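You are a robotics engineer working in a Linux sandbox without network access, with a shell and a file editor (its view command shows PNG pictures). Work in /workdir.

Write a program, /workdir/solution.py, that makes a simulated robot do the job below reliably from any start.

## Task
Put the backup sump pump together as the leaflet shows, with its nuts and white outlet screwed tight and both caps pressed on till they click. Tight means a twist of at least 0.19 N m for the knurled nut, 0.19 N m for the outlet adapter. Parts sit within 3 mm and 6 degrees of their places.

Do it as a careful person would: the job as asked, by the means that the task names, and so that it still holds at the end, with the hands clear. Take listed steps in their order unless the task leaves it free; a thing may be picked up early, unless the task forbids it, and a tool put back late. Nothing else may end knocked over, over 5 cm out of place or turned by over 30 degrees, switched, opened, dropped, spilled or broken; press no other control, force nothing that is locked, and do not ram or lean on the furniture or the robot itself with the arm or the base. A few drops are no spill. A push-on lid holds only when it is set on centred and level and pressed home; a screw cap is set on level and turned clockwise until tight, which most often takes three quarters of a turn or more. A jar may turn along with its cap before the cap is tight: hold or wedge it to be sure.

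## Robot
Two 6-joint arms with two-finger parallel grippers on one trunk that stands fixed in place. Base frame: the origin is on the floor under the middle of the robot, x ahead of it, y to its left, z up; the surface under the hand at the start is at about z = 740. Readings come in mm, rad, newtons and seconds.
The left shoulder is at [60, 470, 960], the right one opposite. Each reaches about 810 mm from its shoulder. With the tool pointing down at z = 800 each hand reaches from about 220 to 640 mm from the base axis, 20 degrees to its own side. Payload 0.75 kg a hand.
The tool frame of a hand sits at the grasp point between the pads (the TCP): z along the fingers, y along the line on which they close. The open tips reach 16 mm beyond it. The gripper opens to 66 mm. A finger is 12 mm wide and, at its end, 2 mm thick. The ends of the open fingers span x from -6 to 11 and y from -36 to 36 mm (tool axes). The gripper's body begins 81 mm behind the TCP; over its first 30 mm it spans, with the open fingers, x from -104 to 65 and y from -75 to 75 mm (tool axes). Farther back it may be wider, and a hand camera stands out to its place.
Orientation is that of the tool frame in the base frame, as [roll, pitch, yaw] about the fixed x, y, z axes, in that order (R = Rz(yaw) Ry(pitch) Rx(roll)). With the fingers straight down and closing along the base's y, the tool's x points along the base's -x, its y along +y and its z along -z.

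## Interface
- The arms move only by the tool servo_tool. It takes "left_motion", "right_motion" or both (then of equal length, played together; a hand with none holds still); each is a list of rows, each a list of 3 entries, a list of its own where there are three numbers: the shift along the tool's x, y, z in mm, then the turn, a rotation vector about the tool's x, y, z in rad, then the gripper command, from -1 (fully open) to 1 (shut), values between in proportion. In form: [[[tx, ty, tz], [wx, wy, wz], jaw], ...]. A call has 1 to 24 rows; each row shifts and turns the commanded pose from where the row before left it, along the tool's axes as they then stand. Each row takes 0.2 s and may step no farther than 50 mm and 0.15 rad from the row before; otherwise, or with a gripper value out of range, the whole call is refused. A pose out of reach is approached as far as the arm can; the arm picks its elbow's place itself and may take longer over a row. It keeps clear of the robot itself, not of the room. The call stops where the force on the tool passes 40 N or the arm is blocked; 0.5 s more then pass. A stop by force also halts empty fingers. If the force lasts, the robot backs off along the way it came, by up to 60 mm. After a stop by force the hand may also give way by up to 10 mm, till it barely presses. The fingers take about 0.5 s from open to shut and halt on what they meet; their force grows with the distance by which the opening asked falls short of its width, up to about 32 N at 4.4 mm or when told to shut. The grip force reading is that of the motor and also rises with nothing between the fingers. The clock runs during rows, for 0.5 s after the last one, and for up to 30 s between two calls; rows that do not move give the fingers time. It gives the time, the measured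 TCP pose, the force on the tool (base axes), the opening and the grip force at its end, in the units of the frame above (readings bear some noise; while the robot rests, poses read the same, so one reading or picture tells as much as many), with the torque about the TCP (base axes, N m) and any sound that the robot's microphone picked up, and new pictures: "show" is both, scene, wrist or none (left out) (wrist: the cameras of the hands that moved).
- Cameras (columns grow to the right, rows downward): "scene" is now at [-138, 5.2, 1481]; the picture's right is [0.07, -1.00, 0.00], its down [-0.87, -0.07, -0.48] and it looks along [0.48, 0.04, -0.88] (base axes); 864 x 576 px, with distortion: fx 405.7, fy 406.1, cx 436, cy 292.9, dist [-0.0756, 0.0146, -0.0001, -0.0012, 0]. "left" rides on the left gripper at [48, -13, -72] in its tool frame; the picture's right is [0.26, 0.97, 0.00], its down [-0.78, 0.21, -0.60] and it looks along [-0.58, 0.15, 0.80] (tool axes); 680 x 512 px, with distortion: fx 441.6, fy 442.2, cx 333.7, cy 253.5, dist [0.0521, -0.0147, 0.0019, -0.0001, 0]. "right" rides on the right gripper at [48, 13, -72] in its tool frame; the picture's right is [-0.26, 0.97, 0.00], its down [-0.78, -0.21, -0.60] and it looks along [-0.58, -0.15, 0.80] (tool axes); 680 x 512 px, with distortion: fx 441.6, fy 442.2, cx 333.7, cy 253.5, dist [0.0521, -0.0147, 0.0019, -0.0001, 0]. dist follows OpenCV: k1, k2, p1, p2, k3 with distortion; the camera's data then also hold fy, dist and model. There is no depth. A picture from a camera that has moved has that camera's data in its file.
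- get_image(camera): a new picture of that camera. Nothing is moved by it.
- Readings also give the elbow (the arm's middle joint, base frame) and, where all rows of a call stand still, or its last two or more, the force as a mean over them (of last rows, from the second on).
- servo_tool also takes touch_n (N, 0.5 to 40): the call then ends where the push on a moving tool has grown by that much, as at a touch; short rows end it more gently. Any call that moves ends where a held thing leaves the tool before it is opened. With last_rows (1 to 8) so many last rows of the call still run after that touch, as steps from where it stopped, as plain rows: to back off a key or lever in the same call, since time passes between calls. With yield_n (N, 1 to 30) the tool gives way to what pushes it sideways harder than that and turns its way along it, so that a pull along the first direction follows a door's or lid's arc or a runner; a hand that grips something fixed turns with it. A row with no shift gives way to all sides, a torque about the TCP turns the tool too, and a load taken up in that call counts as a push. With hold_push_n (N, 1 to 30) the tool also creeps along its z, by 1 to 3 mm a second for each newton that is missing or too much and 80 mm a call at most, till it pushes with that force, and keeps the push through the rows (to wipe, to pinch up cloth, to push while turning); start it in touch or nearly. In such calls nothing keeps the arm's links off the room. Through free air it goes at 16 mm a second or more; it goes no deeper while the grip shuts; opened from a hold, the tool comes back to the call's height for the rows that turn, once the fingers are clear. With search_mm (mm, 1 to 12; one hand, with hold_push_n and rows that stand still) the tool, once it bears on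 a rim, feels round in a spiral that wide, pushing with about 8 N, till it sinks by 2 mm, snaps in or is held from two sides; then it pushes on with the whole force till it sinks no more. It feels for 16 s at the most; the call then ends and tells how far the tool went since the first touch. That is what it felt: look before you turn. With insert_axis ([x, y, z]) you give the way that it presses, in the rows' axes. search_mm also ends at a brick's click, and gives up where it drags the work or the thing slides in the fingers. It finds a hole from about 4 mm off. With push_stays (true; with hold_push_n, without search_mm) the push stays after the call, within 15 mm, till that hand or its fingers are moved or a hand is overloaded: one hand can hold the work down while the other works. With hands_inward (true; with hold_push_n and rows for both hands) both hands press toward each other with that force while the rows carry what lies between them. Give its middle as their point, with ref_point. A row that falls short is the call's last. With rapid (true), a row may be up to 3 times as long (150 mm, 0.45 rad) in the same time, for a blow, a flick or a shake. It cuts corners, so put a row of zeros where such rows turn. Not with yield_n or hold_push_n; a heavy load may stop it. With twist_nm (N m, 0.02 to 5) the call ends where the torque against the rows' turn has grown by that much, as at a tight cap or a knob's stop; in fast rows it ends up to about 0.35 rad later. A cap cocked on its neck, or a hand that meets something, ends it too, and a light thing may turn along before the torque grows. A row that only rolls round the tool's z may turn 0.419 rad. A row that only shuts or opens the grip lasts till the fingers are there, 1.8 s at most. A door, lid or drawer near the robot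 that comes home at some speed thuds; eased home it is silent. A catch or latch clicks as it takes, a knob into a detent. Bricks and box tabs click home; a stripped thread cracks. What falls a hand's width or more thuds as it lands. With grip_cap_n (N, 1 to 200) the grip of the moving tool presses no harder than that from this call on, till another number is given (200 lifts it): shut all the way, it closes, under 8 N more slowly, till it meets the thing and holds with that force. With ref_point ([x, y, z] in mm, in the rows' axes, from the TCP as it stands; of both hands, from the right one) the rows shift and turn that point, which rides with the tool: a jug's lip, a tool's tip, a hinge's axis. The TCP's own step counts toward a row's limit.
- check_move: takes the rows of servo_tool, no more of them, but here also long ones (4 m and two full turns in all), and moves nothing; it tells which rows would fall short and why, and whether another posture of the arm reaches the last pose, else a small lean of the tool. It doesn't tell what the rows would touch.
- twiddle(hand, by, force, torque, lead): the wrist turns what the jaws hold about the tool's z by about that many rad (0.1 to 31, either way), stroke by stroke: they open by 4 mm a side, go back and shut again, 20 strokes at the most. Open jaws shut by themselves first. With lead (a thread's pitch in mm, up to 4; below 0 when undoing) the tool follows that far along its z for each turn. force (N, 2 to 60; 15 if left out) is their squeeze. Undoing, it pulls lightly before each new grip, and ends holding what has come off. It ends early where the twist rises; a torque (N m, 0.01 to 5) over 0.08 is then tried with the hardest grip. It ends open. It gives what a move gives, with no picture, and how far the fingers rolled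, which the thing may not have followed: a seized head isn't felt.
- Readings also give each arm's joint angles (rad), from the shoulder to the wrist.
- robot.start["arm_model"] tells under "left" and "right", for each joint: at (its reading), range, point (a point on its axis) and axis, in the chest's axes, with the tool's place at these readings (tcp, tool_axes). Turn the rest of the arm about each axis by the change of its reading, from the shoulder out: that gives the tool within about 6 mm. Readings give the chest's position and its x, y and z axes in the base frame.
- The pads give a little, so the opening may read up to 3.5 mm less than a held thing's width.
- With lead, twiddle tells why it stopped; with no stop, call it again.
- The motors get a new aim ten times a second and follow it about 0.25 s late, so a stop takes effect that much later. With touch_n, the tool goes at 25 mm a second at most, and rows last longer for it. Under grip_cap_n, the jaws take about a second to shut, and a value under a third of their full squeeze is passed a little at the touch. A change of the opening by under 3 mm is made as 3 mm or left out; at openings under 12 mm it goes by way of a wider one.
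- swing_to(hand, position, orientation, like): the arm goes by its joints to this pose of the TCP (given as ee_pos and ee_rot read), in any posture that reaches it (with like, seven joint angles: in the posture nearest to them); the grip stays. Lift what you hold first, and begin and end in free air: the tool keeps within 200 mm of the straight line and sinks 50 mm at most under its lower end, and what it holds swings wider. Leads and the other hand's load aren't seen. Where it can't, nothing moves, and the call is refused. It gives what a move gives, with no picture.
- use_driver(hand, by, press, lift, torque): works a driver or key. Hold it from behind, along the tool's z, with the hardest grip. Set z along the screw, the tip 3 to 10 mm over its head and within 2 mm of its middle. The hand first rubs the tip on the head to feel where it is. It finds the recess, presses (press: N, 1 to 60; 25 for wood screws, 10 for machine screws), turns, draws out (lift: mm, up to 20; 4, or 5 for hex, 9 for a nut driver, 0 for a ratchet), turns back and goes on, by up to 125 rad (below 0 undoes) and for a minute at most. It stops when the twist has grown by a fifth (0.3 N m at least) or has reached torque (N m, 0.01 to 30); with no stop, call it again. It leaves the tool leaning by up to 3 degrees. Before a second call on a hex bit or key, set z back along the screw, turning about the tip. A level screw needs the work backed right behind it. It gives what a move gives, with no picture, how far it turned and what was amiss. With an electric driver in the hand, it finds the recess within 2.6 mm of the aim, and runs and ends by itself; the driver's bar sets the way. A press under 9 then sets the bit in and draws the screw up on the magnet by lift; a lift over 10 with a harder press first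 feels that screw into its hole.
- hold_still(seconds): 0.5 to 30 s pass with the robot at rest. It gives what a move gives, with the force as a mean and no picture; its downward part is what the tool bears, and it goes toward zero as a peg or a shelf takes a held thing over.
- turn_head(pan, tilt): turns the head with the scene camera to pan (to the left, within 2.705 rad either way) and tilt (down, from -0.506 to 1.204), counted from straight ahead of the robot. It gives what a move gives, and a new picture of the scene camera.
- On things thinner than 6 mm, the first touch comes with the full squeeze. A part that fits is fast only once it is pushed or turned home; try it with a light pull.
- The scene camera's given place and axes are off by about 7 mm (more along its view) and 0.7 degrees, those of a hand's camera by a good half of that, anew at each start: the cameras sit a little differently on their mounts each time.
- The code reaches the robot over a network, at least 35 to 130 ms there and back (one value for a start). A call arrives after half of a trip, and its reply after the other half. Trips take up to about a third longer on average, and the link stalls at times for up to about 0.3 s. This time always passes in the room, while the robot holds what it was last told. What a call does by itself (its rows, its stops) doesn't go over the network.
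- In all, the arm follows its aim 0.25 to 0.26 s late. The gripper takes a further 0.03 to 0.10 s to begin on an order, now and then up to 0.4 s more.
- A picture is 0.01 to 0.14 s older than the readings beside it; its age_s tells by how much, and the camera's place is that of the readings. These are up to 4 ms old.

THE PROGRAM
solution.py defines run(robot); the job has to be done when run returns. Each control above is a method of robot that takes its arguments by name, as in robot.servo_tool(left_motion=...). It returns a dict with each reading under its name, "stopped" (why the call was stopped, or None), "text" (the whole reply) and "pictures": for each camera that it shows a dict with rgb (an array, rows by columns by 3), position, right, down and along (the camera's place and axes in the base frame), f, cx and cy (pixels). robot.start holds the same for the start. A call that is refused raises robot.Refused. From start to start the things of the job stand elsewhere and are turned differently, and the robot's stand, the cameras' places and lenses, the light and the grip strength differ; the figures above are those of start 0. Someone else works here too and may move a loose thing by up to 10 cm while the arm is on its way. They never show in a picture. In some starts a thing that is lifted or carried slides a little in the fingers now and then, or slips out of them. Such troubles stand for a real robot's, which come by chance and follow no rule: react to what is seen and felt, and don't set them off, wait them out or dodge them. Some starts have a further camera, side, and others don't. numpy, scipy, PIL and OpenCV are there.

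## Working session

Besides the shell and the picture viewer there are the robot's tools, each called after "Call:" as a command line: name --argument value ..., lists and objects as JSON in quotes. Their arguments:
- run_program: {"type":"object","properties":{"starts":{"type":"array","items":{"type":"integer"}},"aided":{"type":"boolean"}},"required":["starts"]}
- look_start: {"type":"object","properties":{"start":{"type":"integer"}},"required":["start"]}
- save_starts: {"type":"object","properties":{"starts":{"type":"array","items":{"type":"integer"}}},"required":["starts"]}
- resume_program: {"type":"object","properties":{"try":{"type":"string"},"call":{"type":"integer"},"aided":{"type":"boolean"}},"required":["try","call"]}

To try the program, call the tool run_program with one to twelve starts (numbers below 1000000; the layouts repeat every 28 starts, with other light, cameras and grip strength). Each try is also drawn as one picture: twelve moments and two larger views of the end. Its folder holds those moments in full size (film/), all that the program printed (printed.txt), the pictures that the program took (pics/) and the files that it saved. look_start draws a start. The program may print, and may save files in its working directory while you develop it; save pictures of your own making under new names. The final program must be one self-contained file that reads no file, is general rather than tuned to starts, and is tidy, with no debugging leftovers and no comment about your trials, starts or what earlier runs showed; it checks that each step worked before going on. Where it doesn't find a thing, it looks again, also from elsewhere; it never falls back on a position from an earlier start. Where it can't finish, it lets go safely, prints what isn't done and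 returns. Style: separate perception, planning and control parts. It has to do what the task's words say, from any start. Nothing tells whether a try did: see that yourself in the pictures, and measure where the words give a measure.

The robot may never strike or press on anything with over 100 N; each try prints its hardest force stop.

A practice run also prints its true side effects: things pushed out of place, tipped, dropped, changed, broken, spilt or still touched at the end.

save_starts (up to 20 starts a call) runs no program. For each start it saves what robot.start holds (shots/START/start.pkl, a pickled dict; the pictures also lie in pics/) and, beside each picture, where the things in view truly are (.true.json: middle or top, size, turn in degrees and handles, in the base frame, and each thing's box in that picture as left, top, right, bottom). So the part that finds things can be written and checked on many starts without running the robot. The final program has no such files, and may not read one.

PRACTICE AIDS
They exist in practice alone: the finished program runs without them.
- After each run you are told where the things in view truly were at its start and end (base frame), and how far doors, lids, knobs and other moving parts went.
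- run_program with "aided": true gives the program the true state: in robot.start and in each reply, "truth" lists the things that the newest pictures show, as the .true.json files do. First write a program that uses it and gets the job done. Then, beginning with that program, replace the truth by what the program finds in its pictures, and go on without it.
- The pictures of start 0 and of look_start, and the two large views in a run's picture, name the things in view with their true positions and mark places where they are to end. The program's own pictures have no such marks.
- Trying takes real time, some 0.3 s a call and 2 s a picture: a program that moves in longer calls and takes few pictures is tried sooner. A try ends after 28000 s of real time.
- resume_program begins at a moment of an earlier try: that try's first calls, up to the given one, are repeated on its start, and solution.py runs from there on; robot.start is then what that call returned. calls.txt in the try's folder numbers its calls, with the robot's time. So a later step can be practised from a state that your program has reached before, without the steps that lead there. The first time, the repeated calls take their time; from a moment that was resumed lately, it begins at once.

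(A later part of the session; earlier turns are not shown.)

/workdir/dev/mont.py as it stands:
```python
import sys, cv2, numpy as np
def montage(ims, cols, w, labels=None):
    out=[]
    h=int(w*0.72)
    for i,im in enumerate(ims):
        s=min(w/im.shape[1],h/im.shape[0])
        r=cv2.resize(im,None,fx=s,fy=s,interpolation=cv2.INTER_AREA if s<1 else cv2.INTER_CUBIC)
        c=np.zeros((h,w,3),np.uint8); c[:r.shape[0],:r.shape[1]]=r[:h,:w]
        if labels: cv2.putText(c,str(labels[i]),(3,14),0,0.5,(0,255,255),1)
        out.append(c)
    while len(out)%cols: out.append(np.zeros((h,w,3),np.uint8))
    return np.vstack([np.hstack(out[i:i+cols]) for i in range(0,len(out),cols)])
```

```bash
cd /workdir; ls runs/003_start2 runs/003_start2/*/; cat runs/003_start2/calls.txt | cut -c1-300; grep -v -E "^(right|chest|head|left_(mom|grip|fing|elb))" runs/003_start2/printed.txt | cut -c1-900 | head -50
```

```text
runs/003_start2:
calls.txt
film
film.png
pics
printed.txt
solution.py

runs/003_start2/film/:
00_0s.png
01_0s.png
02_0s.png
03_7s.png
04_7s.png
05_7s.png
06_7s.png
07_7s.png
08_7s.png
09_9s.png
10_9s.png
11_9s.png

runs/003_start2/pics/:
000_left.json
000_left.png
000_right.json
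000_right.png
000_scene.json
000_scene.png
002_left.json
002_left.png
004_left.json
004_left.png
006_left.json
006_left.png
008_left.json
008_left.png
010_left.json
010_left.png
013_left.json
013_left.png
015_left.json
015_left.png
1 0.1 s check_move
2 1.6 s servo_tool
3 1.7 s check_move
4 3.0 s servo_tool
5 3.1 s check_move
6 4.1 s servo_tool
7 4.2 s check_move
8 4.9 s servo_tool
9 5.0 s check_move
10 6.7 s servo_tool
11 6.8 s check_move
12 7.9 s servo_tool
13 8.0 s check_move
14 9.1 s servo_tool
dict_keys(['stopped', 'text', 'clock', 'left_ee_pos', 'left_ee_rot', 'left_ft_force', 'left_moment', 'left_gripper_width', 'left_finger_force', 'left_joint angles', 'left_elbow', 'right_ee_pos', 'right_ee_rot', 'right_ft_force', 'right_moment', 'right_gripper_width', 'right_finger_force', 'right_joint angles', 'right_elbow', 'chest position', 'chest axes', 'head pan, tilt', 'truth', 'pictures', 'arm_model'])
['Refused', 'start']
[{'name': 'pump housing', 'centre': [524.0, 106.0, 782.0], 'size': [274.0, 152.0, 84.0], 'yaw': -92.0, 'tilt': 0, 'foot_top_z': [740.0, 824.0]}, {'name': 'impeller shaft', 'centre': [590.0, -95.0, 782.0], 'size': [8.0, 8.0, 76.0], 'yaw': -90.0, 'tilt': 0, 'foot_top_z': [744.0, 820.0]}, {'name': 'impeller', 'centre': [422.0, 559.0, 766.0], 'size': [76.0, 76.0, 52.0], 'yaw': -111.0, 'tilt': 0, 'foot_top_z': [740.0, 792.0]}, {'name': 'seal ring', 'centre': [369.0, 369.0, 755.0], 'size': [106.0, 106.0, 6.0], 'yaw': -87.0, 'tilt': 0, 'foot_top_z': [752.0, 758.0]}, {'name': 'pump motor', 'centre': [534.0, 336.0, 776.0], 'size': [133.0, 130.0, 73.0], 'yaw': -85.0, 'tilt': 0, 'foot_top_z': [740.0, 813.0]}, {'name': 'check poppet', 'centre': [391.0, -70.0, 759.0], 'size': [27.0, 27.0, 38.0], 'yaw': -119.0, 'tilt': 0, 'foot_top_z': [740.0, 778.0]}, {'name': 'riser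 pipe', 'centre': [627.0, -164.0, 
every row is in reach
[525.08861827 110.36124471 995.07151339] clock: 1.6
left_ee_pos: [521.4, 113.7, 994.7]
left_ee_rot: [3.03, 0.403, 2.864]
left_ft_force: [-8.4, 8.0, -2.7]
left_joint angles: [0.752, 0.613, 0.0, 0.939, -0.291, 1.29, 0.536]
left joints allow a turn about the tool's z of: [3.491, -2.443]
err [-3.68861827  3.33875529 -0.37151339] [-0.24601971  0.56122111  0.25585386]
every row is in reach
[636.79149472 200.36124471 978.04841074] clock: 3.0
left_ee_pos: [636.6, 203.2, 978.6]
left_ee_rot: [3.016, 0.442, 2.861]
left_ft_force: [-13.7, 8.2, -3.0]
left_joint angles: [0.501, 0.813, 0.0, 0.641, -0.227, 1.288, 0.267]
left joints allow a turn about the tool's z of: [3.316, -2.793]
err [-0.19149472  2.83875529  0.55158926] [-0.17218431  0.45683325  0.40494509]
left hand would fall short: row 2, 3 (row 2: the arm is stretched; short by 28.0 mm and 0.0 rad; no clear posture reaches the last pose from here; it does with the tool turned by [-0.122, -0.506, -0.052] rad about the base axes)
[636.79149472 110.36124471 978.04841074] clock: 4.1
left_ee_pos: [634.2, 165.9, 977.5]
left_ee_rot: [3.021, 0.442, 2.852]
left_ft_force: [-4.3, 2.3, 0.4]
left_joint angles: [0.557, 1.026, 0.0, 0.23, -0.23, 1.489, 0.265]
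left hand out of reach, approached as far as the arm can: row 2 (row 2: the arm is stretched; short by 28.0 mm and 0.0 rad)
left joints allow a turn about the tool's z of: [3.316, -2.793]
err [-2.59149472 55.53875529 -0.54841074] [-0.4178728   0.5314901  -0.23413536]
left hand would fall short: row 1, 2, 3 (row 1: the arm is stretched; short by 28.0 mm and 0.0 rad; no clear posture reaches the last pose from here)
[636.79149472  20.36124471 978.04841074] clock: 4.9
left_ee_pos: [634.9, 165.9, 980.0]
left_ee_rot: [3.023, 0.448, 2.852]
left_ft_force: [-0.1, 0.5, 1.4]
left_joint angles: [0.557, 1.03, 0.0, 0.216, -0.23, 1.492, 0.264]
left hand out of reach, approached as far as the arm can: row 1 (row 1: the arm is stretched; short by 28.0 mm and 0.0 rad)
left joints allow a turn about the tool's z of: [3.316, -2.793]
err [ -1.89149472 145.53875529   1.95158926] [-0.61431999  0.23134487 -0.28546916]
every row is in reach
[616.79149472 200.36124471 908.04841074] clock: 6.7
left_ee_pos: [614.9, 346.2, 894.2]
left_ee_rot: [3.025, 0.426, 2.861]
left_ft_force: [11.2, -2.7, -1.7]
left_joint angles: [0.258, 0.546, 0.0, 1.401, -0.155, 0.773, 0.091]
left joints allow a turn about the tool's z of: [3.142, -2.967]
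err [ -1.89149472 145.83875529 -13.84841074] [-0.36344467  1.4682795   0.18883608]
every row is in reach
[616.79149472 110.36124471 908.04841074] clock: 7.9
left_ee_pos: [612.0, 253.2, 907.2]
left_ee_rot: [3.027, 0.447, 2.85]
left_ft_force: [-9.4, 4.6, -0.5]
```

```bash
cd /workdir; python3 -c "
import sys; sys.path.insert(0,'dev')
from mont import *
ims=[cv2.imread(f'runs/003_start2/pics/{n}_left.png')[::-1,::-1] for n in ['002','004','006','010','013','015']]
cv2.imwrite('view/a.png',montage(ims,3,680))"
```

```text
(no output)
```

View /workdir/view/a.png

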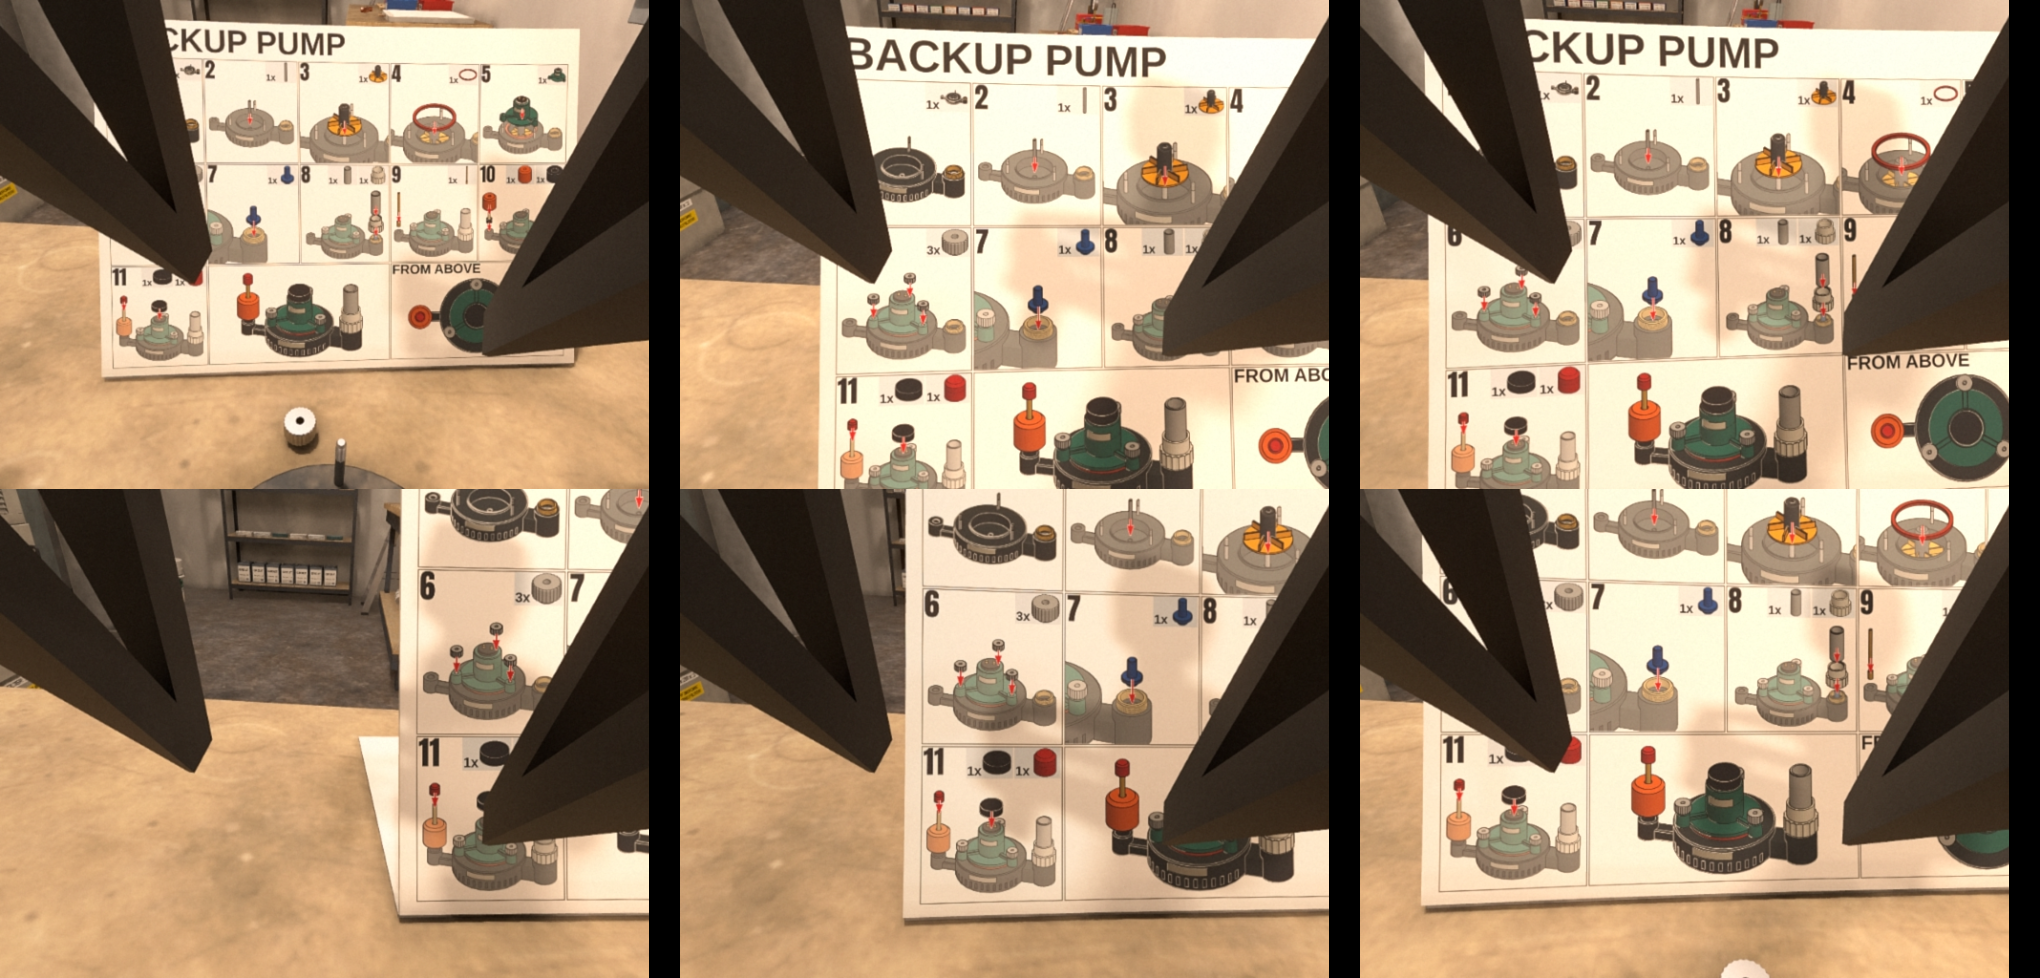

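```bash
cd /workdir; cat > solution.py <<'E'
import numpy as np, cv2, time, os, sys
from scipy.spatial.transform import Rotation as Rot
def pose(r,h): return np.array(r[h+'_ee_pos']), Rot.from_euler('xyz',r[h+'_ee_rot']).as_matrix()
def rows_to(p,R,p1,R1,jaw,step=40,astep=0.12):
    w=Rot.from_matrix(R.T@R1).as_rotvec()
    n=max(1,int(np.ceil(max(np.linalg.norm(p1-p)/step,np.linalg.norm(w)/astep))))
    rows=[];Rc=R.copy()
    for i in range(n):
        rows.append([(Rc.T@((p1-p)/n)).tolist(),(w/n).tolist(),jaw]); Rc=Rc@Rot.from_rotvec(w/n).as_matrix()
    return rows
def run(robot):
    np.set_printoptions(precision=2,suppress=True,linewidth=200)
    print(os.getcwd(), os.path.exists('/workdir/dev/mont.py'), os.cpu_count())
    r=robot.start
    h='left'
    p,R=pose(r,h)
    def mv(p1,R1=None,tag='',extra=0,**k):
        nonlocal p,R,r
        if R1 is None: R1=R
        t=time.time()
        r=robot.servo_tool(left_motion=rows_to(p,R,p1,R1,-1)+[[[0,0,0],[0,0,0],-1]]*extra,**k)
        p,R=p1,R1
        print(tag,r['clock'],'cmd',p,'err',pose(r,h)[0]-p1,np.degrees(Rot.from_matrix(pose(r,h)[1]@R1.T).as_rotvec()),'F',r['left_ft_force'],r['stopped'],round(time.time()-t,2))
    D=np.diag([-1.,1,-1])
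    for i in range(3): mv(p,tag='zero')
    mv(np.array([450,150,900.]),D,'go')
    for i in range(3): mv(p,tag='zero')
    for d in ([1,0,0],[-1,0,0],[0,1,0],[0,-1,0],[0,0,-1],[0,0,1]):
        for i in range(6): mv(p+np.array(d)*2.0,tag=str(d))
    for i in range(3):
        mv(np.array([350,300,900.]),D,'go')
        mv(np.array([450,150,900.]),D,'go')
    r=robot.hold_still(seconds=5); print(pose(r,h)[0]-p)
    t=time.time(); r=robot.get_image(camera='left'); print(time.time()-t, r.keys(), r['text'])
    t=time.time(); a=np.random.rand(1000,1000); a@a; print(time.time()-t)
E
```

```text
(no output)
```

Call:
run_program --starts '[2]'

```text
start 2: the program ran to its end; ended at 48 s after 51 calls; force stops 0; side effects: none; picture: runs/004_start2/film.png
truly, at the start (base frame, mm): pump housing middle [524.0, 106.0, 782.0], turned -92.0 degrees; impeller shaft middle [590.0, -95.0, 782.0], turned -90.0 degrees; impeller middle [422.0, 559.0, 766.0], turned -111.0 degrees; seal ring middle [369.0, 369.0, 755.0], turned -87.0 degrees; pump motor middle [534.0, 336.0, 776.0], turned -85.0 degrees; check poppet middle [391.0, -70.0, 759.0], turned -119.0 degrees; riser pipe middle [627.0, -164.0, 780.0], turned -40.0 degrees; float rod middle [590.0, -215.0, 811.0], turned -90.0 degrees; float bumper middle [376.0, 114.0, 747.0], turned -131.0 degrees; float middle [583.0, -383.0, 765.0], turned -144.0 degrees; knurled nut middle [649.0, 140.0, 748.0], turned 129.0 degrees; knurled nut middle [325.0, -39.0, 748.0], turned -113.0 degrees; knurled nut middle [333.0, -101.0, 748.0], turned -151.0 degrees; terminal cap middle [592.0, 495.0, 750.0], turned 33.0 degrees; outlet adapter middle [442.0, -158.0, 763.0], turned 6.0 degrees; float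 stop middle [512.0, -107.0, 749.0], turned -131.0 degrees
truly, at the end (base frame, mm): pump housing middle [524.0, 106.0, 782.0], turned -92.0 degrees; impeller shaft middle [590.0, -95.0, 782.0], turned -90.0 degrees; impeller middle [422.0, 559.0, 766.0], turned -111.0 degrees; seal ring middle [369.0, 369.0, 755.0], turned -87.0 degrees; pump motor middle [534.0, 336.0, 776.0], turned -85.0 degrees; check poppet middle [391.0, -70.0, 759.0], turned -119.0 degrees; riser pipe middle [627.0, -164.0, 780.0], turned -40.0 degrees; float rod middle [590.0, -215.0, 811.0], turned -90.0 degrees; float bumper middle [376.0, 114.0, 747.0], turned -131.0 degrees; float middle [583.0, -383.0, 765.0], turned -144.0 degrees; knurled nut middle [649.0, 140.0, 748.0], turned 129.0 degrees; knurled nut middle [325.0, -39.0, 748.0], turned -113.0 degrees; knurled nut middle [333.0, -101.0, 748.0], turned -151.0 degrees; terminal cap middle [592.0, 495.0, 750.0], turned 33.0 degrees; outlet adapter middle [442.0, -158.0, 763.0], turned 6.0 degrees; float stop middle [512.0, -107.0, 749.0], turned -131.0 degrees
-1, 0] 21.1 cmd [450. 158. 900.] err [-1.5  2.3 -8.7] [ 0.61  0.86 -0.1 ] F [0.7, -0.8, -3.2] None 0.4
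[0, -1, 0] 21.9 cmd [450. 156. 900.] err [-0.7  2.2 -5.6] [ 0.38  0.69 -0.03] F [-3.2, 3.1, -1.6] None 0.44
[0, -1, 0] 22.6 cmd [450. 154. 900.] err [-1.4  2.7 -4.8] [ 0.38  0.57 -0.09] F [-3.5, 2.7, -1.9] None 0.8
[0, -1, 0] 23.4 cmd [450. 152. 900.] err [-1.2  1.8 -2.2] [ 0.21  0.29 -0.03] F [-5.9, 5.4, -2.5] None 0.4
[0, -1, 0] 24.1 cmd [450. 150. 900.] err [-0.2  1.7  0.6] [ 0.03  0.11 -0.03] F [-6.6, 5.7, -1.3] None 0.42
[0, 0, -1] 24.9 cmd [450. 150. 898.] err [-0.1  1.5  2.7] [-0.09  0.   -0.03] F [-6.0, 4.8, -0.2] None 0.37
[0, 0, -1] 25.6 cmd [450. 150. 896.] err [0.2 1.2 4.3] [-0.09  0.   -0.03] F [-3.5, 4.1, 0.7] None 0.4
[0, 0, -1] 26.4 cmd [450. 150. 894.] err [0.4 0.9 4.9] [-0.09  0.   -0.03] F [-3.3, 4.6, 1.0] None 0.4
[0, 0, -1] 27.2 cmd [450. 150. 892.] err [1.7 0.  5.4] [-0.32 -0.29 -0.03] F [1.9, -1.7, 2.8] None 0.41
[0, 0, -1] 27.9 cmd [450. 150. 890.] err [ 2.3 -0.4  6.6] [-0.38 -0.4   0.03] F [0.2, -0.4, 3.6] None 0.8
[0, 0, -1] 28.7 cmd [450. 150. 888.] err [ 2.1 -0.7  6.1] [-0.32 -0.29  0.03] F [0.0, 1.1, 1.7] None 0.38
[0, 0, 1] 29.4 cmd [450. 150. 890.] err [ 2.  -0.6  3.9] [-0.32 -0.29  0.03] F [2.0, -1.2, 2.5] None 0.38
[0, 0, 1] 30.2 cmd [450. 150. 892.] err [ 1.6 -0.3  1.8] [-0.21 -0.17  0.03] F [0.3, 0.9, 0.1] None 0.37
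[0, 0, 1] 30.9 cmd [450. 150. 894.] err [ 0.7  0.6 -0.3] [-0.03  0.11 -0.02] F [-3.0, 2.5, 0.3] None 0.41
[0, 0, 1] 31.7 cmd [450. 150. 896.] err [ 0.3  1.  -2.2] [ 0.09  0.17 -0.02] F [-4.4, 3.6, -0.7] None 0.37
[0, 0, 1] 32.5 cmd [450. 150. 898.] err [-0.3  1.4 -4. ] [0.21 0.4  0.03] F [-1.7, 1.8, -1.9] None 0.34
[0, 0, 1] 33.2 cmd [450. 150. 900.] err [-1.2  1.9 -5.4] [0.38 0.69 0.03] F [-3.1, 3.1, -2.4] None 0.71
go 34.8 cmd [350. 300. 900.] err [ 3.4 -2.3 -3. ] [0.09 0.4  0.02] F [6.2, -3.4, -1.5] None 0.79
go 36.3 cmd [450. 150. 900.] err [-1.6  0.6  1.6] [-0.21  0.11 -0.09] F [-8.1, 6.1, -1.1] None 0.82
go 37.9 cmd [350. 300. 900.] err [-1.  -0.3 -2.2] [0.09 0.4  0.09] F [6.3, -4.4, -1.6] None 0.71
go 39.4 cmd [450. 150. 900.] err [-2.4  0.   1.8] [-0.21  0.11 -0.09] F [-7.7, 5.9, -0.7] None 0.99
go 41.0 cmd [350. 300. 900.] err [ 2.3 -3.  -3.8] [0.09 0.4  0.09] F [7.0, -4.0, -1.3] None 0.67
go 42.6 cmd [450. 150. 900.] err [-0.5  0.3  3. ] [-0.21  0.11 -0.09] F [-7.6, 6.2, -0.7] None 0.68
[ 0.8 -0.7  3.6]
0.8675787448883057 dict_keys(['stopped', 'text', 'taken', 'pictures']) taken
0.04326653480529785
```

```bash
cd /workdir; cat $(ls -d runs/* | tail -1)/printed.txt | cut -c1-200 | head -42
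```

```text
/workdir/runs/004_start2 True 2
zero 0.8 cmd [395.6 129.9 964.4] err [ 0.2 -0.2 -0.2] [-0.11 -0.11  0.  ] F [4.9, -3.9, 2.0] None 0.4
zero 1.6 cmd [395.6 129.9 964.4] err [ 0.2 -0.1 -0.2] [-0.11 -0.11  0.  ] F [4.5, -4.2, 2.0] None 0.35
zero 2.3 cmd [395.6 129.9 964.4] err [ 0.1 -0.1 -0.3] [-0.11 -0.11  0.  ] F [3.3, -3.0, 2.2] None 0.33
go 3.5 cmd [450. 150. 900.] err [-2.2  1.6  2.7] [0.21 0.29 0.09] F [-7.5, 5.4, -1.1] None 0.51
zero 4.2 cmd [450. 150. 900.] err [-1.5  1.4  2.3] [0.09 0.17 0.03] F [-7.2, 5.5, -0.7] None 0.34
zero 5.0 cmd [450. 150. 900.] err [-1.4  1.3  2.4] [0.09 0.17 0.03] F [-7.0, 6.1, 1.2] None 0.32
zero 5.7 cmd [450. 150. 900.] err [-1.3  1.3  2.4] [0.09 0.17 0.03] F [-6.6, 5.5, 0.2] None 0.32
[1, 0, 0] 6.5 cmd [452. 150. 900.] err [-2.  -0.1  2.1] [ 0.02 -0.   -0.02] F [-7.7, 6.2, 0.1] None 0.69
[1, 0, 0] 7.2 cmd [454. 150. 900.] err [-1.3 -1.3  2. ] [-0.09 -0.11 -0.02] F [-7.3, 5.9, -1.2] None 0.35
[1, 0, 0] 8.0 cmd [456. 150. 900.] err [-1.9 -0.6  3. ] [-0.09 -0.11 -0.02] F [-7.9, 6.4, -0.2] None 0.37
[1, 0, 0] 8.8 cmd [458. 150. 900.] err [-2.5 -0.9  2.1] [-0.09  0.   -0.02] F [-7.7, 5.9, -1.2] None 0.34
[1, 0, 0] 9.5 cmd [460. 150. 900.] err [-2.1 -1.2  2.4] [-0.09  0.   -0.02] F [-8.7, 7.4, -0.8] None 0.34
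[1, 0, 0] 10.3 cmd [462. 150. 900.] err [-1.9 -1.2  1.9] [-0.09  0.   -0.02] F [-8.8, 6.9, -0.1] None 0.35
[-1, 0, 0] 11.0 cmd [460. 150. 900.] err [ 0.1 -1.2  1.9] [-0.09  0.   -0.02] F [1.5, -1.6, 1.5] None 0.34
[-1, 0, 0] 11.8 cmd [458. 150. 900.] err [ 1.  -0.2 -0.5] [0.09 0.17 0.02] F [4.8, -3.8, 2.4] None 0.73
[-1, 0, 0] 12.5 cmd [456. 150. 900.] err [ 1.7  0.6 -2.2] [0.21 0.29 0.02] F [6.4, -4.9, 1.1] None 0.37
[-1, 0, 0] 13.5 cmd [454. 150. 900.] err [ 1.1  0.8 -5.9] [ 0.38  0.57 -0.04] F [9.1, -6.2, 0.5] None 0.45
[-1, 0, 0] 14.3 cmd [452. 150. 900.] err [ 1.5  0.  -6.8] [ 0.49  0.69 -0.04] F [8.9, -7.9, -0.2] None 0.36
[-1, 0, 0] 15.0 cmd [450. 150. 900.] err [ 0.5  0.5 -9.5] [ 0.72  0.97 -0.04] F [10.7, -8.7, -0.1] None 0.36
[0, 1, 0] 15.8 cmd [450. 152. 900.] err [-1.  -0.4 -9.2] [ 0.72  0.97 -0.04] F [10.6, -8.0, -0.5] None 0.36
[0, 1, 0] 16.6 cmd [450. 154. 900.] err [-1.7 -1.9 -8.9] [ 0.72  0.97 -0.04] F [9.9, -7.3, -1.0] None 0.37
[0, 1, 0] 17.3 cmd [450. 156. 900.] err [-1.  -1.4 -8.3] [ 0.72  0.86 -0.04] F [10.3, -8.9, -1.2] None 0.71
[0, 1, 0] 18.1 cmd [450. 158. 900.] err [-1.5 -1.6 -8.4] [ 0.72  0.97 -0.04] F [9.6, -8.6, -0.3] None 0.37
[0, 1, 0] 18.8 cmd [450. 160. 900.] err [-1.1 -1.2 -9.1] [ 0.72  0.97 -0.04] F [10.7, -9.3, -0.7] None 0.37
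[0, 1, 0] 19.6 cmd [450. 162. 900.] err [-0.5 -0.3 -9.2] [ 0.72  0.86 -0.04] F [9.1, -7.0, -0.6] None 0.42
[0, -1, 0] 20.3 cmd [450. 160. 900.] err [-0.5  1.7 -9. ] [ 0.72  0.86 -0.04] F [3.4, -2.0, -3.0] None 0.39
[0, -1, 0] 21.1 cmd [450. 158. 900.] err [-1.5  2.3 -8.7] [ 0.61  0.86 -0.1 ] F [0.7, -0.8, -3.2] None 0.4
[0, -1, 0] 21.9 cmd [450. 156. 900.] err [-0.7  2.2 -5.6] [ 0.38  0.69 -0.03] F [-3.2, 3.1, -1.6] None 0.44
[0, -1, 0] 22.6 cmd [450. 154. 900.] err [-1.4  2.7 -4.8] [ 0.38  0.57 -0.09] F [-3.5, 2.7, -1.9] None 0.8
[0, -1, 0] 23.4 cmd [450. 152. 900.] err [-1.2  1.8 -2.2] [ 0.21  0.29 -0.03] F [-5.9, 5.4, -2.5] None 0.4
[0, -1, 0] 24.1 cmd [450. 150. 900.] err [-0.2  1.7  0.6] [ 0.03  0.11 -0.03] F [-6.6, 5.7, -1.3] None 0.42
[0, 0, -1] 24.9 cmd [450. 150. 898.] err [-0.1  1.5  2.7] [-0.09  0.   -0.03] F [-6.0, 4.8, -0.2] None 0.37
[0, 0, -1] 25.6 cmd [450. 150. 896.] err [0.2 1.2 4.3] [-0.09  0.   -0.03] F [-3.5, 4.1, 0.7] None 0.4
[0, 0, -1] 26.4 cmd [450. 150. 894.] err [0.4 0.9 4.9] [-0.09  0.   -0.03] F [-3.3, 4.6, 1.0] None 0.4
[0, 0, -1] 27.2 cmd [450. 150. 892.] err [1.7 0.  5.4] [-0.32 -0.29 -0.03] F [1.9, -1.7, 2.8] None 0.41
[0, 0, -1] 27.9 cmd [450. 150. 890.] err [ 2.3 -0.4  6.6] [-0.38 -0.4   0.03] F [0.2, -0.4, 3.6] None 0.8
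[0, 0, -1] 28.7 cmd [450. 150. 888.] err [ 2.1 -0.7  6.1] [-0.32 -0.29  0.03] F [0.0, 1.1, 1.7] None 0.38
[0, 0, 1] 29.4 cmd [450. 150. 890.] err [ 2.  -0.6  3.9] [-0.32 -0.29  0.03] F [2.0, -1.2, 2.5] None 0.38
[0, 0, 1] 30.2 cmd [450. 150. 892.] err [ 1.6 -0.3  1.8] [-0.21 -0.17  0.03] F [0.3, 0.9, 0.1] None 0.37
[0, 0, 1] 30.9 cmd [450. 150. 894.] err [ 0.7  0.6 -0.3] [-0.03  0.11 -0.02] F [-3.0, 2.5, 0.3] None 0.41
[0, 0, 1] 31.7 cmd [450. 150. 896.] err [ 0.3  1.  -2.2] [ 0.09  0.17 -0.02] F [-4.4, 3.6, -0.7] None 0.37
```

```bash
cd /workdir; cat > dev/kin.py <<'E'
import numpy as np, cv2
from scipy.spatial.transform import Rotation as Rot
SIGN={'left':-1.0,'right':1.0}
def rx(a): c,s=np.cos(a),np.sin(a); return np.array([[1,0,0],[0,c,-s],[0,s,c]])
def ry(a): c,s=np.cos(a),np.sin(a); return np.array([[c,0,s],[0,1,0],[-s,0,c]])
def rz(a): c,s=np.cos(a),np.sin(a); return np.array([[c,-s,0],[s,c,0],[0,0,1]])
def T(R=np.eye(3),p=(0,0,0)):
    M=np.eye(4);M[:3,:3]=R;M[:3,3]=p;return M
def inv(M): return T(M[:3,:3].T,-M[:3,:3].T@M[:3,3])
def rotvec(R): return Rot.from_matrix(R).as_rotvec()
def rot(w): return Rot.from_rotvec(w).as_matrix()
def pose(r,h): return T(Rot.from_euler('xyz',r[h+'_ee_rot']).as_matrix(),r[h+'_ee_pos'])
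def joints(r,h): return np.array(r[h+'_joint angles'])[[0,1,3,4,5,6]]
def fk(h,q):
    s=SIGN[h]
    M=T(rz(s*q[0]),(60,-s*470,960))@T(ry(q[1]))@T(ry(q[2]),(60,0,300))@T(rz(s*q[3]),(0,0,300))@T(ry(q[4]))@T(rz(s*q[5]),(0,0,200))
    return M
def ik(h,M,q0=None):
    s=SIGN[h]
    w=M[:3,3]-200*M[:3,2]-np.array([60,-s*470,960])
    az=np.arctan2(w[1],w[0]); r=np.hypot(w[0],w[1]); d=np.hypot(r,w[2]); a=np.hypot(60,300); o=np.arctan2(60,300)
    c=(d*d-a*a-300**2)/(2*a*300)
    if abs(c)>1: return None
    e=np.arccos(c)
    q2=np.arctan2(r,w[2])-np.arctan2(300*np.sin(e),a+300*np.cos(e))-o; q3=e+o
    W=(rz(az)@ry(q2+q3)).T@M[:3,:3]
    q5=np.arccos(np.clip(W[2,2],-1,1)); q4=np.arctan2(W[1,2],W[0,2]); q6=np.arctan2(W[2,1],-W[2,0])
    return np.array([s*az,q2,q3,s*q4,q5,s*q6])
E
python3 -c "
import sys; sys.path.insert(0,'dev')
from kin import *
import pickle
np.set_printoptions(precision=3,suppress=True,linewidth=200)
for s in range(4):
    d=pickle.load(open(f'shots/{s}/start.pkl','rb'))
    for h in ['left','right']:
        q=joints(d,h);M=pose(d,h);F=fk(h,q)
        p=d['pictures'][h]; C=T(np.array([p['right'],p['down'],p['along']]).T,p['position'])
        print(h,F[:3,3]-M[:3,3],rotvec(F[:3,:3].T@M[:3,:3]),ik(h,M)-q, (inv(M)@C)[:3].ravel())
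"
```

```text
left [ 0.057 -0.211 -0.158] [-0.    -0.001 -0.   ] [ 0.    -0.001  0.001 -0.001 -0.001  0.001] [  0.258  -0.776  -0.575  46.852   0.966   0.208   0.153 -12.842   0.001  -0.595   0.803 -72.803]
right [-0.062  0.388 -0.511] [-0.001 -0.002  0.001] [-0.001 -0.002  0.001 -0.001 -0.001  0.001] [ -0.254  -0.776  -0.577  46.946   0.967  -0.203  -0.153  13.098   0.001  -0.596   0.803 -72.13 ]
left [ 0.36  -0.416 -0.063] [-0.001  0.001 -0.   ] [-0.    -0.001  0.001  0.     0.001  0.   ] [  0.256  -0.775  -0.578  47.603   0.967   0.206   0.152 -13.7     0.001  -0.597   0.802 -72.624]
right [ 0.043 -0.058 -0.041] [ 0.    -0.002 -0.001] [ 0.001 -0.001  0.001 -0.002 -0.001  0.   ] [ -0.256  -0.775  -0.577  48.006   0.967  -0.205  -0.153  12.185   0.     -0.597   0.802 -72.543]
left [ 0.225 -0.073 -0.884] [-0.002 -0.002 -0.   ] [ 0.001 -0.001 -0.001 -0.002  0.002  0.002] [  0.257  -0.776  -0.576  47.828   0.966   0.207   0.152 -11.656   0.001  -0.596   0.803 -72.584]
right [-0.162  0.437  0.063] [ 0.001 -0.002  0.002] [ 0.    -0.001  0.002 -0.002 -0.001  0.002] [ -0.254  -0.776  -0.577  47.873   0.967  -0.204  -0.151  13.858  -0.001  -0.597   0.803 -72.505]
left [ 0.074 -0.517 -0.113] [-0.002 -0.001 -0.001] [ 0.    -0.001  0.001 -0.003  0.001  0.002] [  0.256  -0.775  -0.577  49.625   0.967   0.206   0.152 -12.906   0.001  -0.597   0.802 -72.651]
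right [0.298 0.407 0.064] [ 0.001 -0.002  0.001] [ 0.001 -0.002  0.004 -0.002 -0.002  0.002] [ -0.255  -0.776  -0.577  49.359   0.967  -0.205  -0.152  12.547  -0.     -0.596   0.803 -72.612]
```

```bash
cd /workdir; cat > dev/arm0.py <<'E'
import numpy as np, pickle, time
from kin import *
LO=np.array([-3.0,-1.78,0.25,-3.0,-1.8,-3.0]);HI=np.array([3.0,1.2,3.08,3.0,2.17,3.0])
def feasible(h,M):
    q=ik(h,M)
    return q is not None and np.all(q>LO) and np.all(q<HI) and q[4]>0.15
def down(yaw=0.): return rz(yaw)@np.diag([-1.,1,-1])
class Rig:
    def __init__(s,robot):
        s.robot=robot; s.r=robot.start; s.cmd={h:pose(s.r,h) for h in SIGN}; s.jaw={h:-1. for h in SIGN}
        s.cam={}
        for h in SIGN:
            p=s.r['pictures'][h]; s.cam[h]=inv(pose(s.r,h))@T(np.array([p['right'],p['down'],p['along']]).T,p['position'])
        s.log=[]; s.keep(s.r,'start')
    def keep(s,r,tag):
        s.log.append(dict(tag=tag,cmd={k:v.copy() for k,v in s.cmd.items()},r={k:v for k,v in r.items() if k!='text'}))
    def save(s): pickle.dump(s.log,open('log.pkl','wb'))
    def play(s,h,Ms,jaw=None,tag='',**k):
        if jaw is not None: s.jaw[h]=jaw
        rows=[];C=s.cmd[h]
        for M in Ms:
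            D=inv(C)@M; rows.append([D[:3,3].tolist(),rotvec(D[:3,:3]).tolist(),s.jaw[h]]);C=M
        while rows:
            kk=k if len(rows)<=24 else {}
            s.r=s.robot.servo_tool(**{h+'_motion':rows[:24]},**kk); rows=rows[24:]
        s.cmd[h]=C; s.keep(s.r,tag)
        if s.r['stopped'] or 'reach' in s.r['text']: print('!!',tag,s.r['stopped'],[l for l in s.r['text'].split('\n') if 'reach' in l])
        return s.r
    def jmove(s,h,M,**k):
        q0=ik(h,s.cmd[h]);q1=ik(h,M)
        for n in range(1,200):
            Ms=[fk(h,q0+(q1-q0)*i/n) for i in range(n+1)]
            if all(np.linalg.norm(b[:3,3]-a[:3,3])<45 and np.linalg.norm(rotvec(a[:3,:3].T@b[:3,:3]))<0.14 for a,b in zip(Ms,Ms[1:])): break
        return s.play(h,Ms[1:],**k)
    def lmove(s,h,M,step=40,still=0,**k):
        A=s.cmd[h];w=rotvec(A[:3,:3].T@M[:3,:3]);d=M[:3,3]-A[:3,3]
        n=max(1,int(np.ceil(max(np.linalg.norm(d)/step,np.linalg.norm(w)/0.14))))
        return s.play(h,[T(A[:3,:3]@rot(w*i/n),A[:3,3]+d*i/n) for i in range(1,n+1)]+[M]*still,**k)
    def view(s,h,target,dist,R):
        C=s.cam[h]
        return T(R,np.array(target)-R@(C[:3,3]+dist*C[:3,2]))
    def park(s,h):
        s.jmove(h,T(down(0),(300,-SIGN[h]*470,1000)))
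E
cat > solution.py <<'E'
import sys; sys.path.insert(0,'/workdir/dev')
from arm0 import *
def run(robot):
    g=Rig(robot); rng=np.random.default_rng(0)
    things=robot.start['truth']
    g.park('right')
    for h in ['left','right']:
        s=SIGN[h]; sh=np.array([60,-s*470])
        for t in sorted(things,key=lambda t:s*t['centre'][1]):
            c=np.array(t['centre'])
            big=t['name']=='pump housing'
            if not big and (c[1]>-20)!=(h=='left'): continue
            az=np.arctan2(*(c[:2]-sh)[::-1])
            views=[(0,0,150),(0,0.45,150),(1.3,-0.3,150)] if not big else [(0,0.2,260),(1.2,0.3,240),(-1.2,0.3,240),(0,0.5,180),(0,0.3,170),(2.2,0.3,200)]
            for yaw,lean,dist in views:
                for extra in np.arange(0,0.7,0.05):
                    R=rz(az)@ry(-lean-extra)@down(yaw)
                    d=dist
                    while g.view(h,c,d,R)[2,3]<max(t['foot_top_z'][1]+28,790): d+=5
                    M=g.view(h,c,d,R)
                    if feasible(h,M): break
                else: print('skip',t['name']); continue
                def up(M,z=915):
                    U=M.copy();U[2,3]=max(z,U[2,3])
                    while not feasible(h,U): U[:2,3]+=(sh-U[:2,3])*0.01
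                    return U
                g.jmove(h,up(g.cmd[h])); g.jmove(h,up(M))
                g.jmove(h,M,show='wrist',tag=t['name'])
        g.jmove(h,up(g.cmd[h],1000)); g.park(h)
    g.save()
E
```

```text
(no output)
```

Call:
run_program --starts '[0]' --aided true

```text
start 0: the simulator could not run this start; take another
```

```bash
cd /workdir; ls runs; d=$(ls -d runs/* | tail -1); ls $d $d/pics | head -30; tail -5 $d/printed.txt $d/calls.txt; df -h . | tail -1
```

```text
003_start2
004_start2
005_start0
runs/005_start0:
pics
printed.txt
solution.py

runs/005_start0/pics:
000_left.json
000_left.png
000_right.json
000_right.png
000_scene.json
000_scene.png
005_left.json
005_left.png
008_left.json
008_left.png
012_left.json
012_left.png
016_left.json
016_left.png
019_left.json
019_left.png
023_left.json
023_left.png
027_left.json
027_left.png
031_left.json
031_left.png
035_left.json
035_left.png
/dev/vda        252G  1.6G   80G   2% /tail: option used in invalid context -- 5
```

```bash
cd /workdir; ls -la --time-style=full-iso runs/005_start0/pics | tail -3; ls runs/005_start0/pics/*.png | wc -l; cat runs/005_start0/printed.txt | tail -n 5; ps aux | grep -i python | head
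cat > dev/dog.py <<'E'
"""Development watchdog: ends a try that computes too long between two calls, or lasts too long in all."""
import threading, time, os, sys, traceback, signal
def guard(robot, idle=120, total=2400):
    state={'t':time.time(),'t0':time.time(),'busy':False}
    main=threading.current_thread().ident
    class Proxy:
        def __getattr__(s,n):
            a=getattr(robot,n)
            if n in('start','Refused'): return a
            def f(*x,**k):
                state['busy']=True
                try: return a(*x,**k)
                finally: state['t']=time.time(); state['busy']=False
            return f
    def watch():
        while True:
            threading.Event().wait(2)
            now=time.time()
            if (not state['busy'] and now-state['t']>idle) or now-state['t0']>total:
                print('WATCHDOG',now-state['t'],now-state['t0'])
                print(''.join(traceback.format_stack(sys._current_frames()[main]))); sys.stdout.flush()
                os._exit(3)
    threading.Thread(target=watch,daemon=True).start()
    return Proxy()
E
cat > solution.py <<'E'
import sys; sys.path.insert(0,'/workdir/dev')
from dog import guard
import time
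def run(robot):
    robot=guard(robot,idle=5)
    robot.hold_still(seconds=0.5)
    t=time.monotonic()
    x=0
    for i in range(300000000): x+=1
    print('watchdog did not fire')
E
```

```text
-rw-r--r-- 1 agent agent 408244 1970-01-01 00:00:00.000000000 +0000 046_left.png
-rw-r--r-- 1 agent agent    276 1970-01-01 00:00:00.000000000 +0000 050_left.json
-rw-r--r-- 1 agent agent 399193 1970-01-01 00:00:00.000000000 +0000 050_left.png
16
agent     1364  0.0  0.0   4320  2784 ?        S    22:51   0:00 grep -i python
```

Call:
run_program --starts '[0]'

```text
start 0: the program did not end by itself; ended at 1 s after 1 calls; force stops 0; side effects: none; picture: runs/006_start0/film.png
truly, at the start (base frame, mm): pump housing middle [444.0, -18.0, 782.0], turned 102.0 degrees; impeller shaft middle [590.0, -195.0, 782.0], turned -90.0 degrees; impeller middle [405.0, 451.0, 766.0], turned 157.0 degrees; seal ring middle [402.0, 302.0, 752.0], turned -90.0 degrees; pump motor middle [553.0, 235.0, 776.0], turned 73.0 degrees; check poppet middle [539.0, -438.0, 759.0], turned -144.0 degrees; riser pipe middle [481.0, -465.0, 780.0], turned 126.0 degrees; float rod middle [590.0, -315.0, 811.0], turned -90.0 degrees; float bumper middle [288.0, -32.0, 747.0], turned -90.0 degrees; float middle [422.0, -264.0, 765.0], turned 106.0 degrees; knurled nut middle [431.0, -199.0, 748.0], turned -77.0 degrees; knurled nut middle [603.0, -29.0, 748.0], turned -138.0 degrees; knurled nut middle [379.0, 194.0, 748.0], turned 156.0 degrees; terminal cap middle [667.0, 483.0, 750.0], turned -83.0 degrees; outlet adapter middle [510.0, -361.0, 763.0], turned 91.0 degrees; float stop middle [441.0, -356.0, 749.0], turned 31.0 degrees
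truly, at the end (base frame, mm): pump housing middle [444.0, -18.0, 782.0], turned 102.0 degrees; impeller shaft middle [590.0, -195.0, 782.0], turned -90.0 degrees; impeller middle [405.0, 451.0, 766.0], turned 157.0 degrees; seal ring middle [402.0, 302.0, 752.0], turned -90.0 degrees; pump motor middle [553.0, 235.0, 776.0], turned 73.0 degrees; check poppet middle [539.0, -438.0, 759.0], turned -144.0 degrees; riser pipe middle [481.0, -465.0, 780.0], turned 126.0 degrees; float rod middle [590.0, -315.0, 811.0], turned -90.0 degrees; float bumper middle [288.0, -32.0, 747.0], turned -90.0 degrees; float middle [422.0, -264.0, 765.0], turned 106.0 degrees; knurled nut middle [431.0, -199.0, 748.0], turned -77.0 degrees; knurled nut middle [603.0, -29.0, 748.0], turned -138.0 degrees; knurled nut middle [379.0, 194.0, 748.0], turned 156.0 degrees; terminal cap middle [667.0, 483.0, 750.0], turned -83.0 degrees; outlet adapter middle [510.0, -361.0, 763.0], turned 91.0 degrees; float stop middle [441.0, -356.0, 749.0], turned 31.0 degrees
WATCHDOG 5.541039705276489 6.016340970993042
  File "<frozen runpy>", line 203, in _run_module_as_main
  File "<frozen runpy>", line 88, in _run_code
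  File "solution.py", line 9, in run
    for i in range(300000000): x+=1
```

```bash
cd /workdir; cat > solution.py <<'E'
import sys; sys.path.insert(0,'/workdir/dev')
from arm0 import *
from dog import guard
def run(robot):
    robot=guard(robot,total=900)
    g=Rig(robot); rng=np.random.default_rng(0)
    things=robot.start['truth']
    g.park('right')
    for h in ['left','right']:
        s=SIGN[h]; sh=np.array([60,-s*470])
        def up(M,z=915):
            U=M.copy();U[2,3]=max(z,U[2,3])
            for _ in range(60):
                if feasible(h,U): return U
                U[:2,3]+=(sh-U[:2,3])*0.01
        for t in sorted(things,key=lambda t:s*t['centre'][1]):
            c=np.array(t['centre'])
            big=t['name']=='pump housing'
            if not big and (c[1]>-20)!=(h=='left'): continue
            az=np.arctan2(*(c[:2]-sh)[::-1])
            views=[(0,0,150),(0,0.45,150),(1.3,-0.3,150)] if not big else [(0,0.2,260),(1.2,0.3,240),(-1.2,0.3,240),(0,0.5,180),(0,0.3,170),(2.2,0.3,200)]
            for yaw,lean,dist in views:
                for extra in np.arange(0,0.7,0.05):
                    R=rz(az)@ry(-lean-extra)@down(yaw)
                    for d in range(dist,400,5):
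                        if g.view(h,c,d,R)[2,3]>max(t['foot_top_z'][1]+28,790): break
                    M=g.view(h,c,d,R)
                    if feasible(h,M) and up(M) is not None: break
                else: print('skip',t['name']); continue
                g.jmove(h,up(g.cmd[h])); g.jmove(h,up(M))
                g.jmove(h,M,show='wrist',tag=t['name'])
        g.jmove(h,up(g.cmd[h])); g.park(h)
        g.save()
E
```

```text
(no output)
```

Call:
run_program --starts '[0]' --aided true

```text
start 0: the program ran to its end; ended at 282 s after 178 calls; force stops 0; side effects: none; picture: runs/007_start0/film.png
truly, at the start (base frame, mm): pump housing middle [444.0, -18.0, 782.0], turned 102.0 degrees; impeller shaft middle [590.0, -195.0, 782.0], turned -90.0 degrees; impeller middle [405.0, 451.0, 766.0], turned 157.0 degrees; seal ring middle [402.0, 302.0, 752.0], turned -90.0 degrees; pump motor middle [553.0, 235.0, 776.0], turned 73.0 degrees; check poppet middle [539.0, -438.0, 759.0], turned -144.0 degrees; riser pipe middle [481.0, -465.0, 780.0], turned 126.0 degrees; float rod middle [590.0, -315.0, 811.0], turned -90.0 degrees; float bumper middle [288.0, -32.0, 747.0], turned -90.0 degrees; float middle [422.0, -264.0, 765.0], turned 106.0 degrees; knurled nut middle [431.0, -199.0, 748.0], turned -77.0 degrees; knurled nut middle [603.0, -29.0, 748.0], turned -138.0 degrees; knurled nut middle [379.0, 194.0, 748.0], turned 156.0 degrees; terminal cap middle [667.0, 483.0, 750.0], turned -83.0 degrees; outlet adapter middle [510.0, -361.0, 763.0], turned 91.0 degrees; float stop middle [441.0, -356.0, 749.0], turned 31.0 degrees
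truly, at the end (base frame, mm): pump housing middle [444.0, -18.0, 782.0], turned 102.0 degrees; impeller shaft middle [590.0, -195.0, 782.0], turned -90.0 degrees; impeller middle [405.0, 451.0, 766.0], turned 157.0 degrees; seal ring middle [402.0, 302.0, 752.0], turned -90.0 degrees; pump motor middle [553.0, 235.0, 776.0], turned 73.0 degrees; check poppet middle [539.0, -438.0, 759.0], turned -144.0 degrees; riser pipe middle [481.0, -465.0, 780.0], turned 126.0 degrees; float rod middle [590.0, -315.0, 811.0], turned -90.0 degrees; float bumper middle [288.0, -32.0, 747.0], turned -90.0 degrees; float middle [421.0, -266.0, 765.0], turned 107.0 degrees; knurled nut middle [431.0, -199.0, 748.0], turned -77.0 degrees; knurled nut middle [603.0, -29.0, 748.0], turned -138.0 degrees; knurled nut middle [379.0, 194.0, 748.0], turned 156.0 degrees; terminal cap middle [667.0, 483.0, 750.0], turned -83.0 degrees; outlet adapter middle [510.0, -361.0, 763.0], turned 91.0 degrees; float stop middle [441.0, -356.0, 749.0], turned 31.0 degrees
and out of reach, approached as far as the arm can: row 18 (row 18: the arm would meet the robot's body; short by 3.0 mm and 0.07 rad)"]
!!  None ["left hand out of reach, approached as far as the arm can: row 14 (row 14: the arm would meet the robot's body; short by 4.0 mm and 0.017 rad)"]
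!! knurled nut None ["left hand out of reach, approached as far as the arm can: row 1 (row 1: the arm would meet the robot's body; short by 41.0 mm and 0.0 rad)"]
!!  None ['left hand out of reach, approached as far as the arm can: row 3 (row 3: joint 5 at its end (1 is at the shoulder); short by 32.0 mm and 0.0 rad)']
!!  None ["left hand out of reach, approached as far as the arm can: row 2 (row 2: the arm would meet the robot's body; short by 8.0 mm and 0.087 rad)"]
!! pump housing None ["left hand out of reach, approached as far as the arm can: row 1 (row 1: the arm would meet the robot's body; short by 21.0 mm and 0.0 rad)"]
!!  None ["left hand out of reach, approached as far as the arm can: row 1 (row 1: the arm would meet the robot's body; short by 16.0 mm and 0.0 rad)"]
!!  None ["left hand out of reach, approached as far as the arm can: row 11 (row 11: the arm would meet the robot's body; short by 8.0 mm and 0.105 rad)"]
!! pump housing None ["left hand out of reach, approached as far as the arm can: row 1 (row 1: the arm would meet the robot's body; short by 34.0 mm and 0.0 rad)"]
!!  None ["left hand out of reach, approached as far as the arm can: row 5 (row 5: the arm would meet the robot's body; short by 12.0 mm and 0.122 rad)"]
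!!  None ["left hand out of reach, approached as far as the arm can: row 1 (row 1: the arm would meet the robot's body; short by 29.0 mm and 0.105 rad)"]
!! pump housing None ["left hand out of reach, approached as far as the arm can: row 2 (row 2: the arm would meet the robot's body; short by 18.0 mm and 0.0 rad)"]
!!  None ["left hand out of reach, approached as far as the arm can: row 2 (row 2: the arm would meet the robot's body; short by 20.0 mm and 0.0 rad)"]
!!  None ["left hand out of reach, approached as far as the arm can: row 1 (row 1: the arm would meet the robot's body; short by 11.0 mm and 0.122 rad)"]
!!  None ["left hand out of reach, approached as far as the arm can: row 1 (row 1: the arm would meet the robot's body; short by 45.0 mm and 0.087 rad)"]
!! float bumper None ["right hand out of reach, approached as far as the arm can: row 5 (row 5: the arm would meet the robot's body; short by 10.0 mm and 0.035 rad)"]
```

```bash
cd /workdir; ls runs/007_start0; ls runs/007_start0/pics/*.png | wc -l
```

```text
calls.txt
film
film.png
log.pkl
pics
printed.txt
solution.py
60
```

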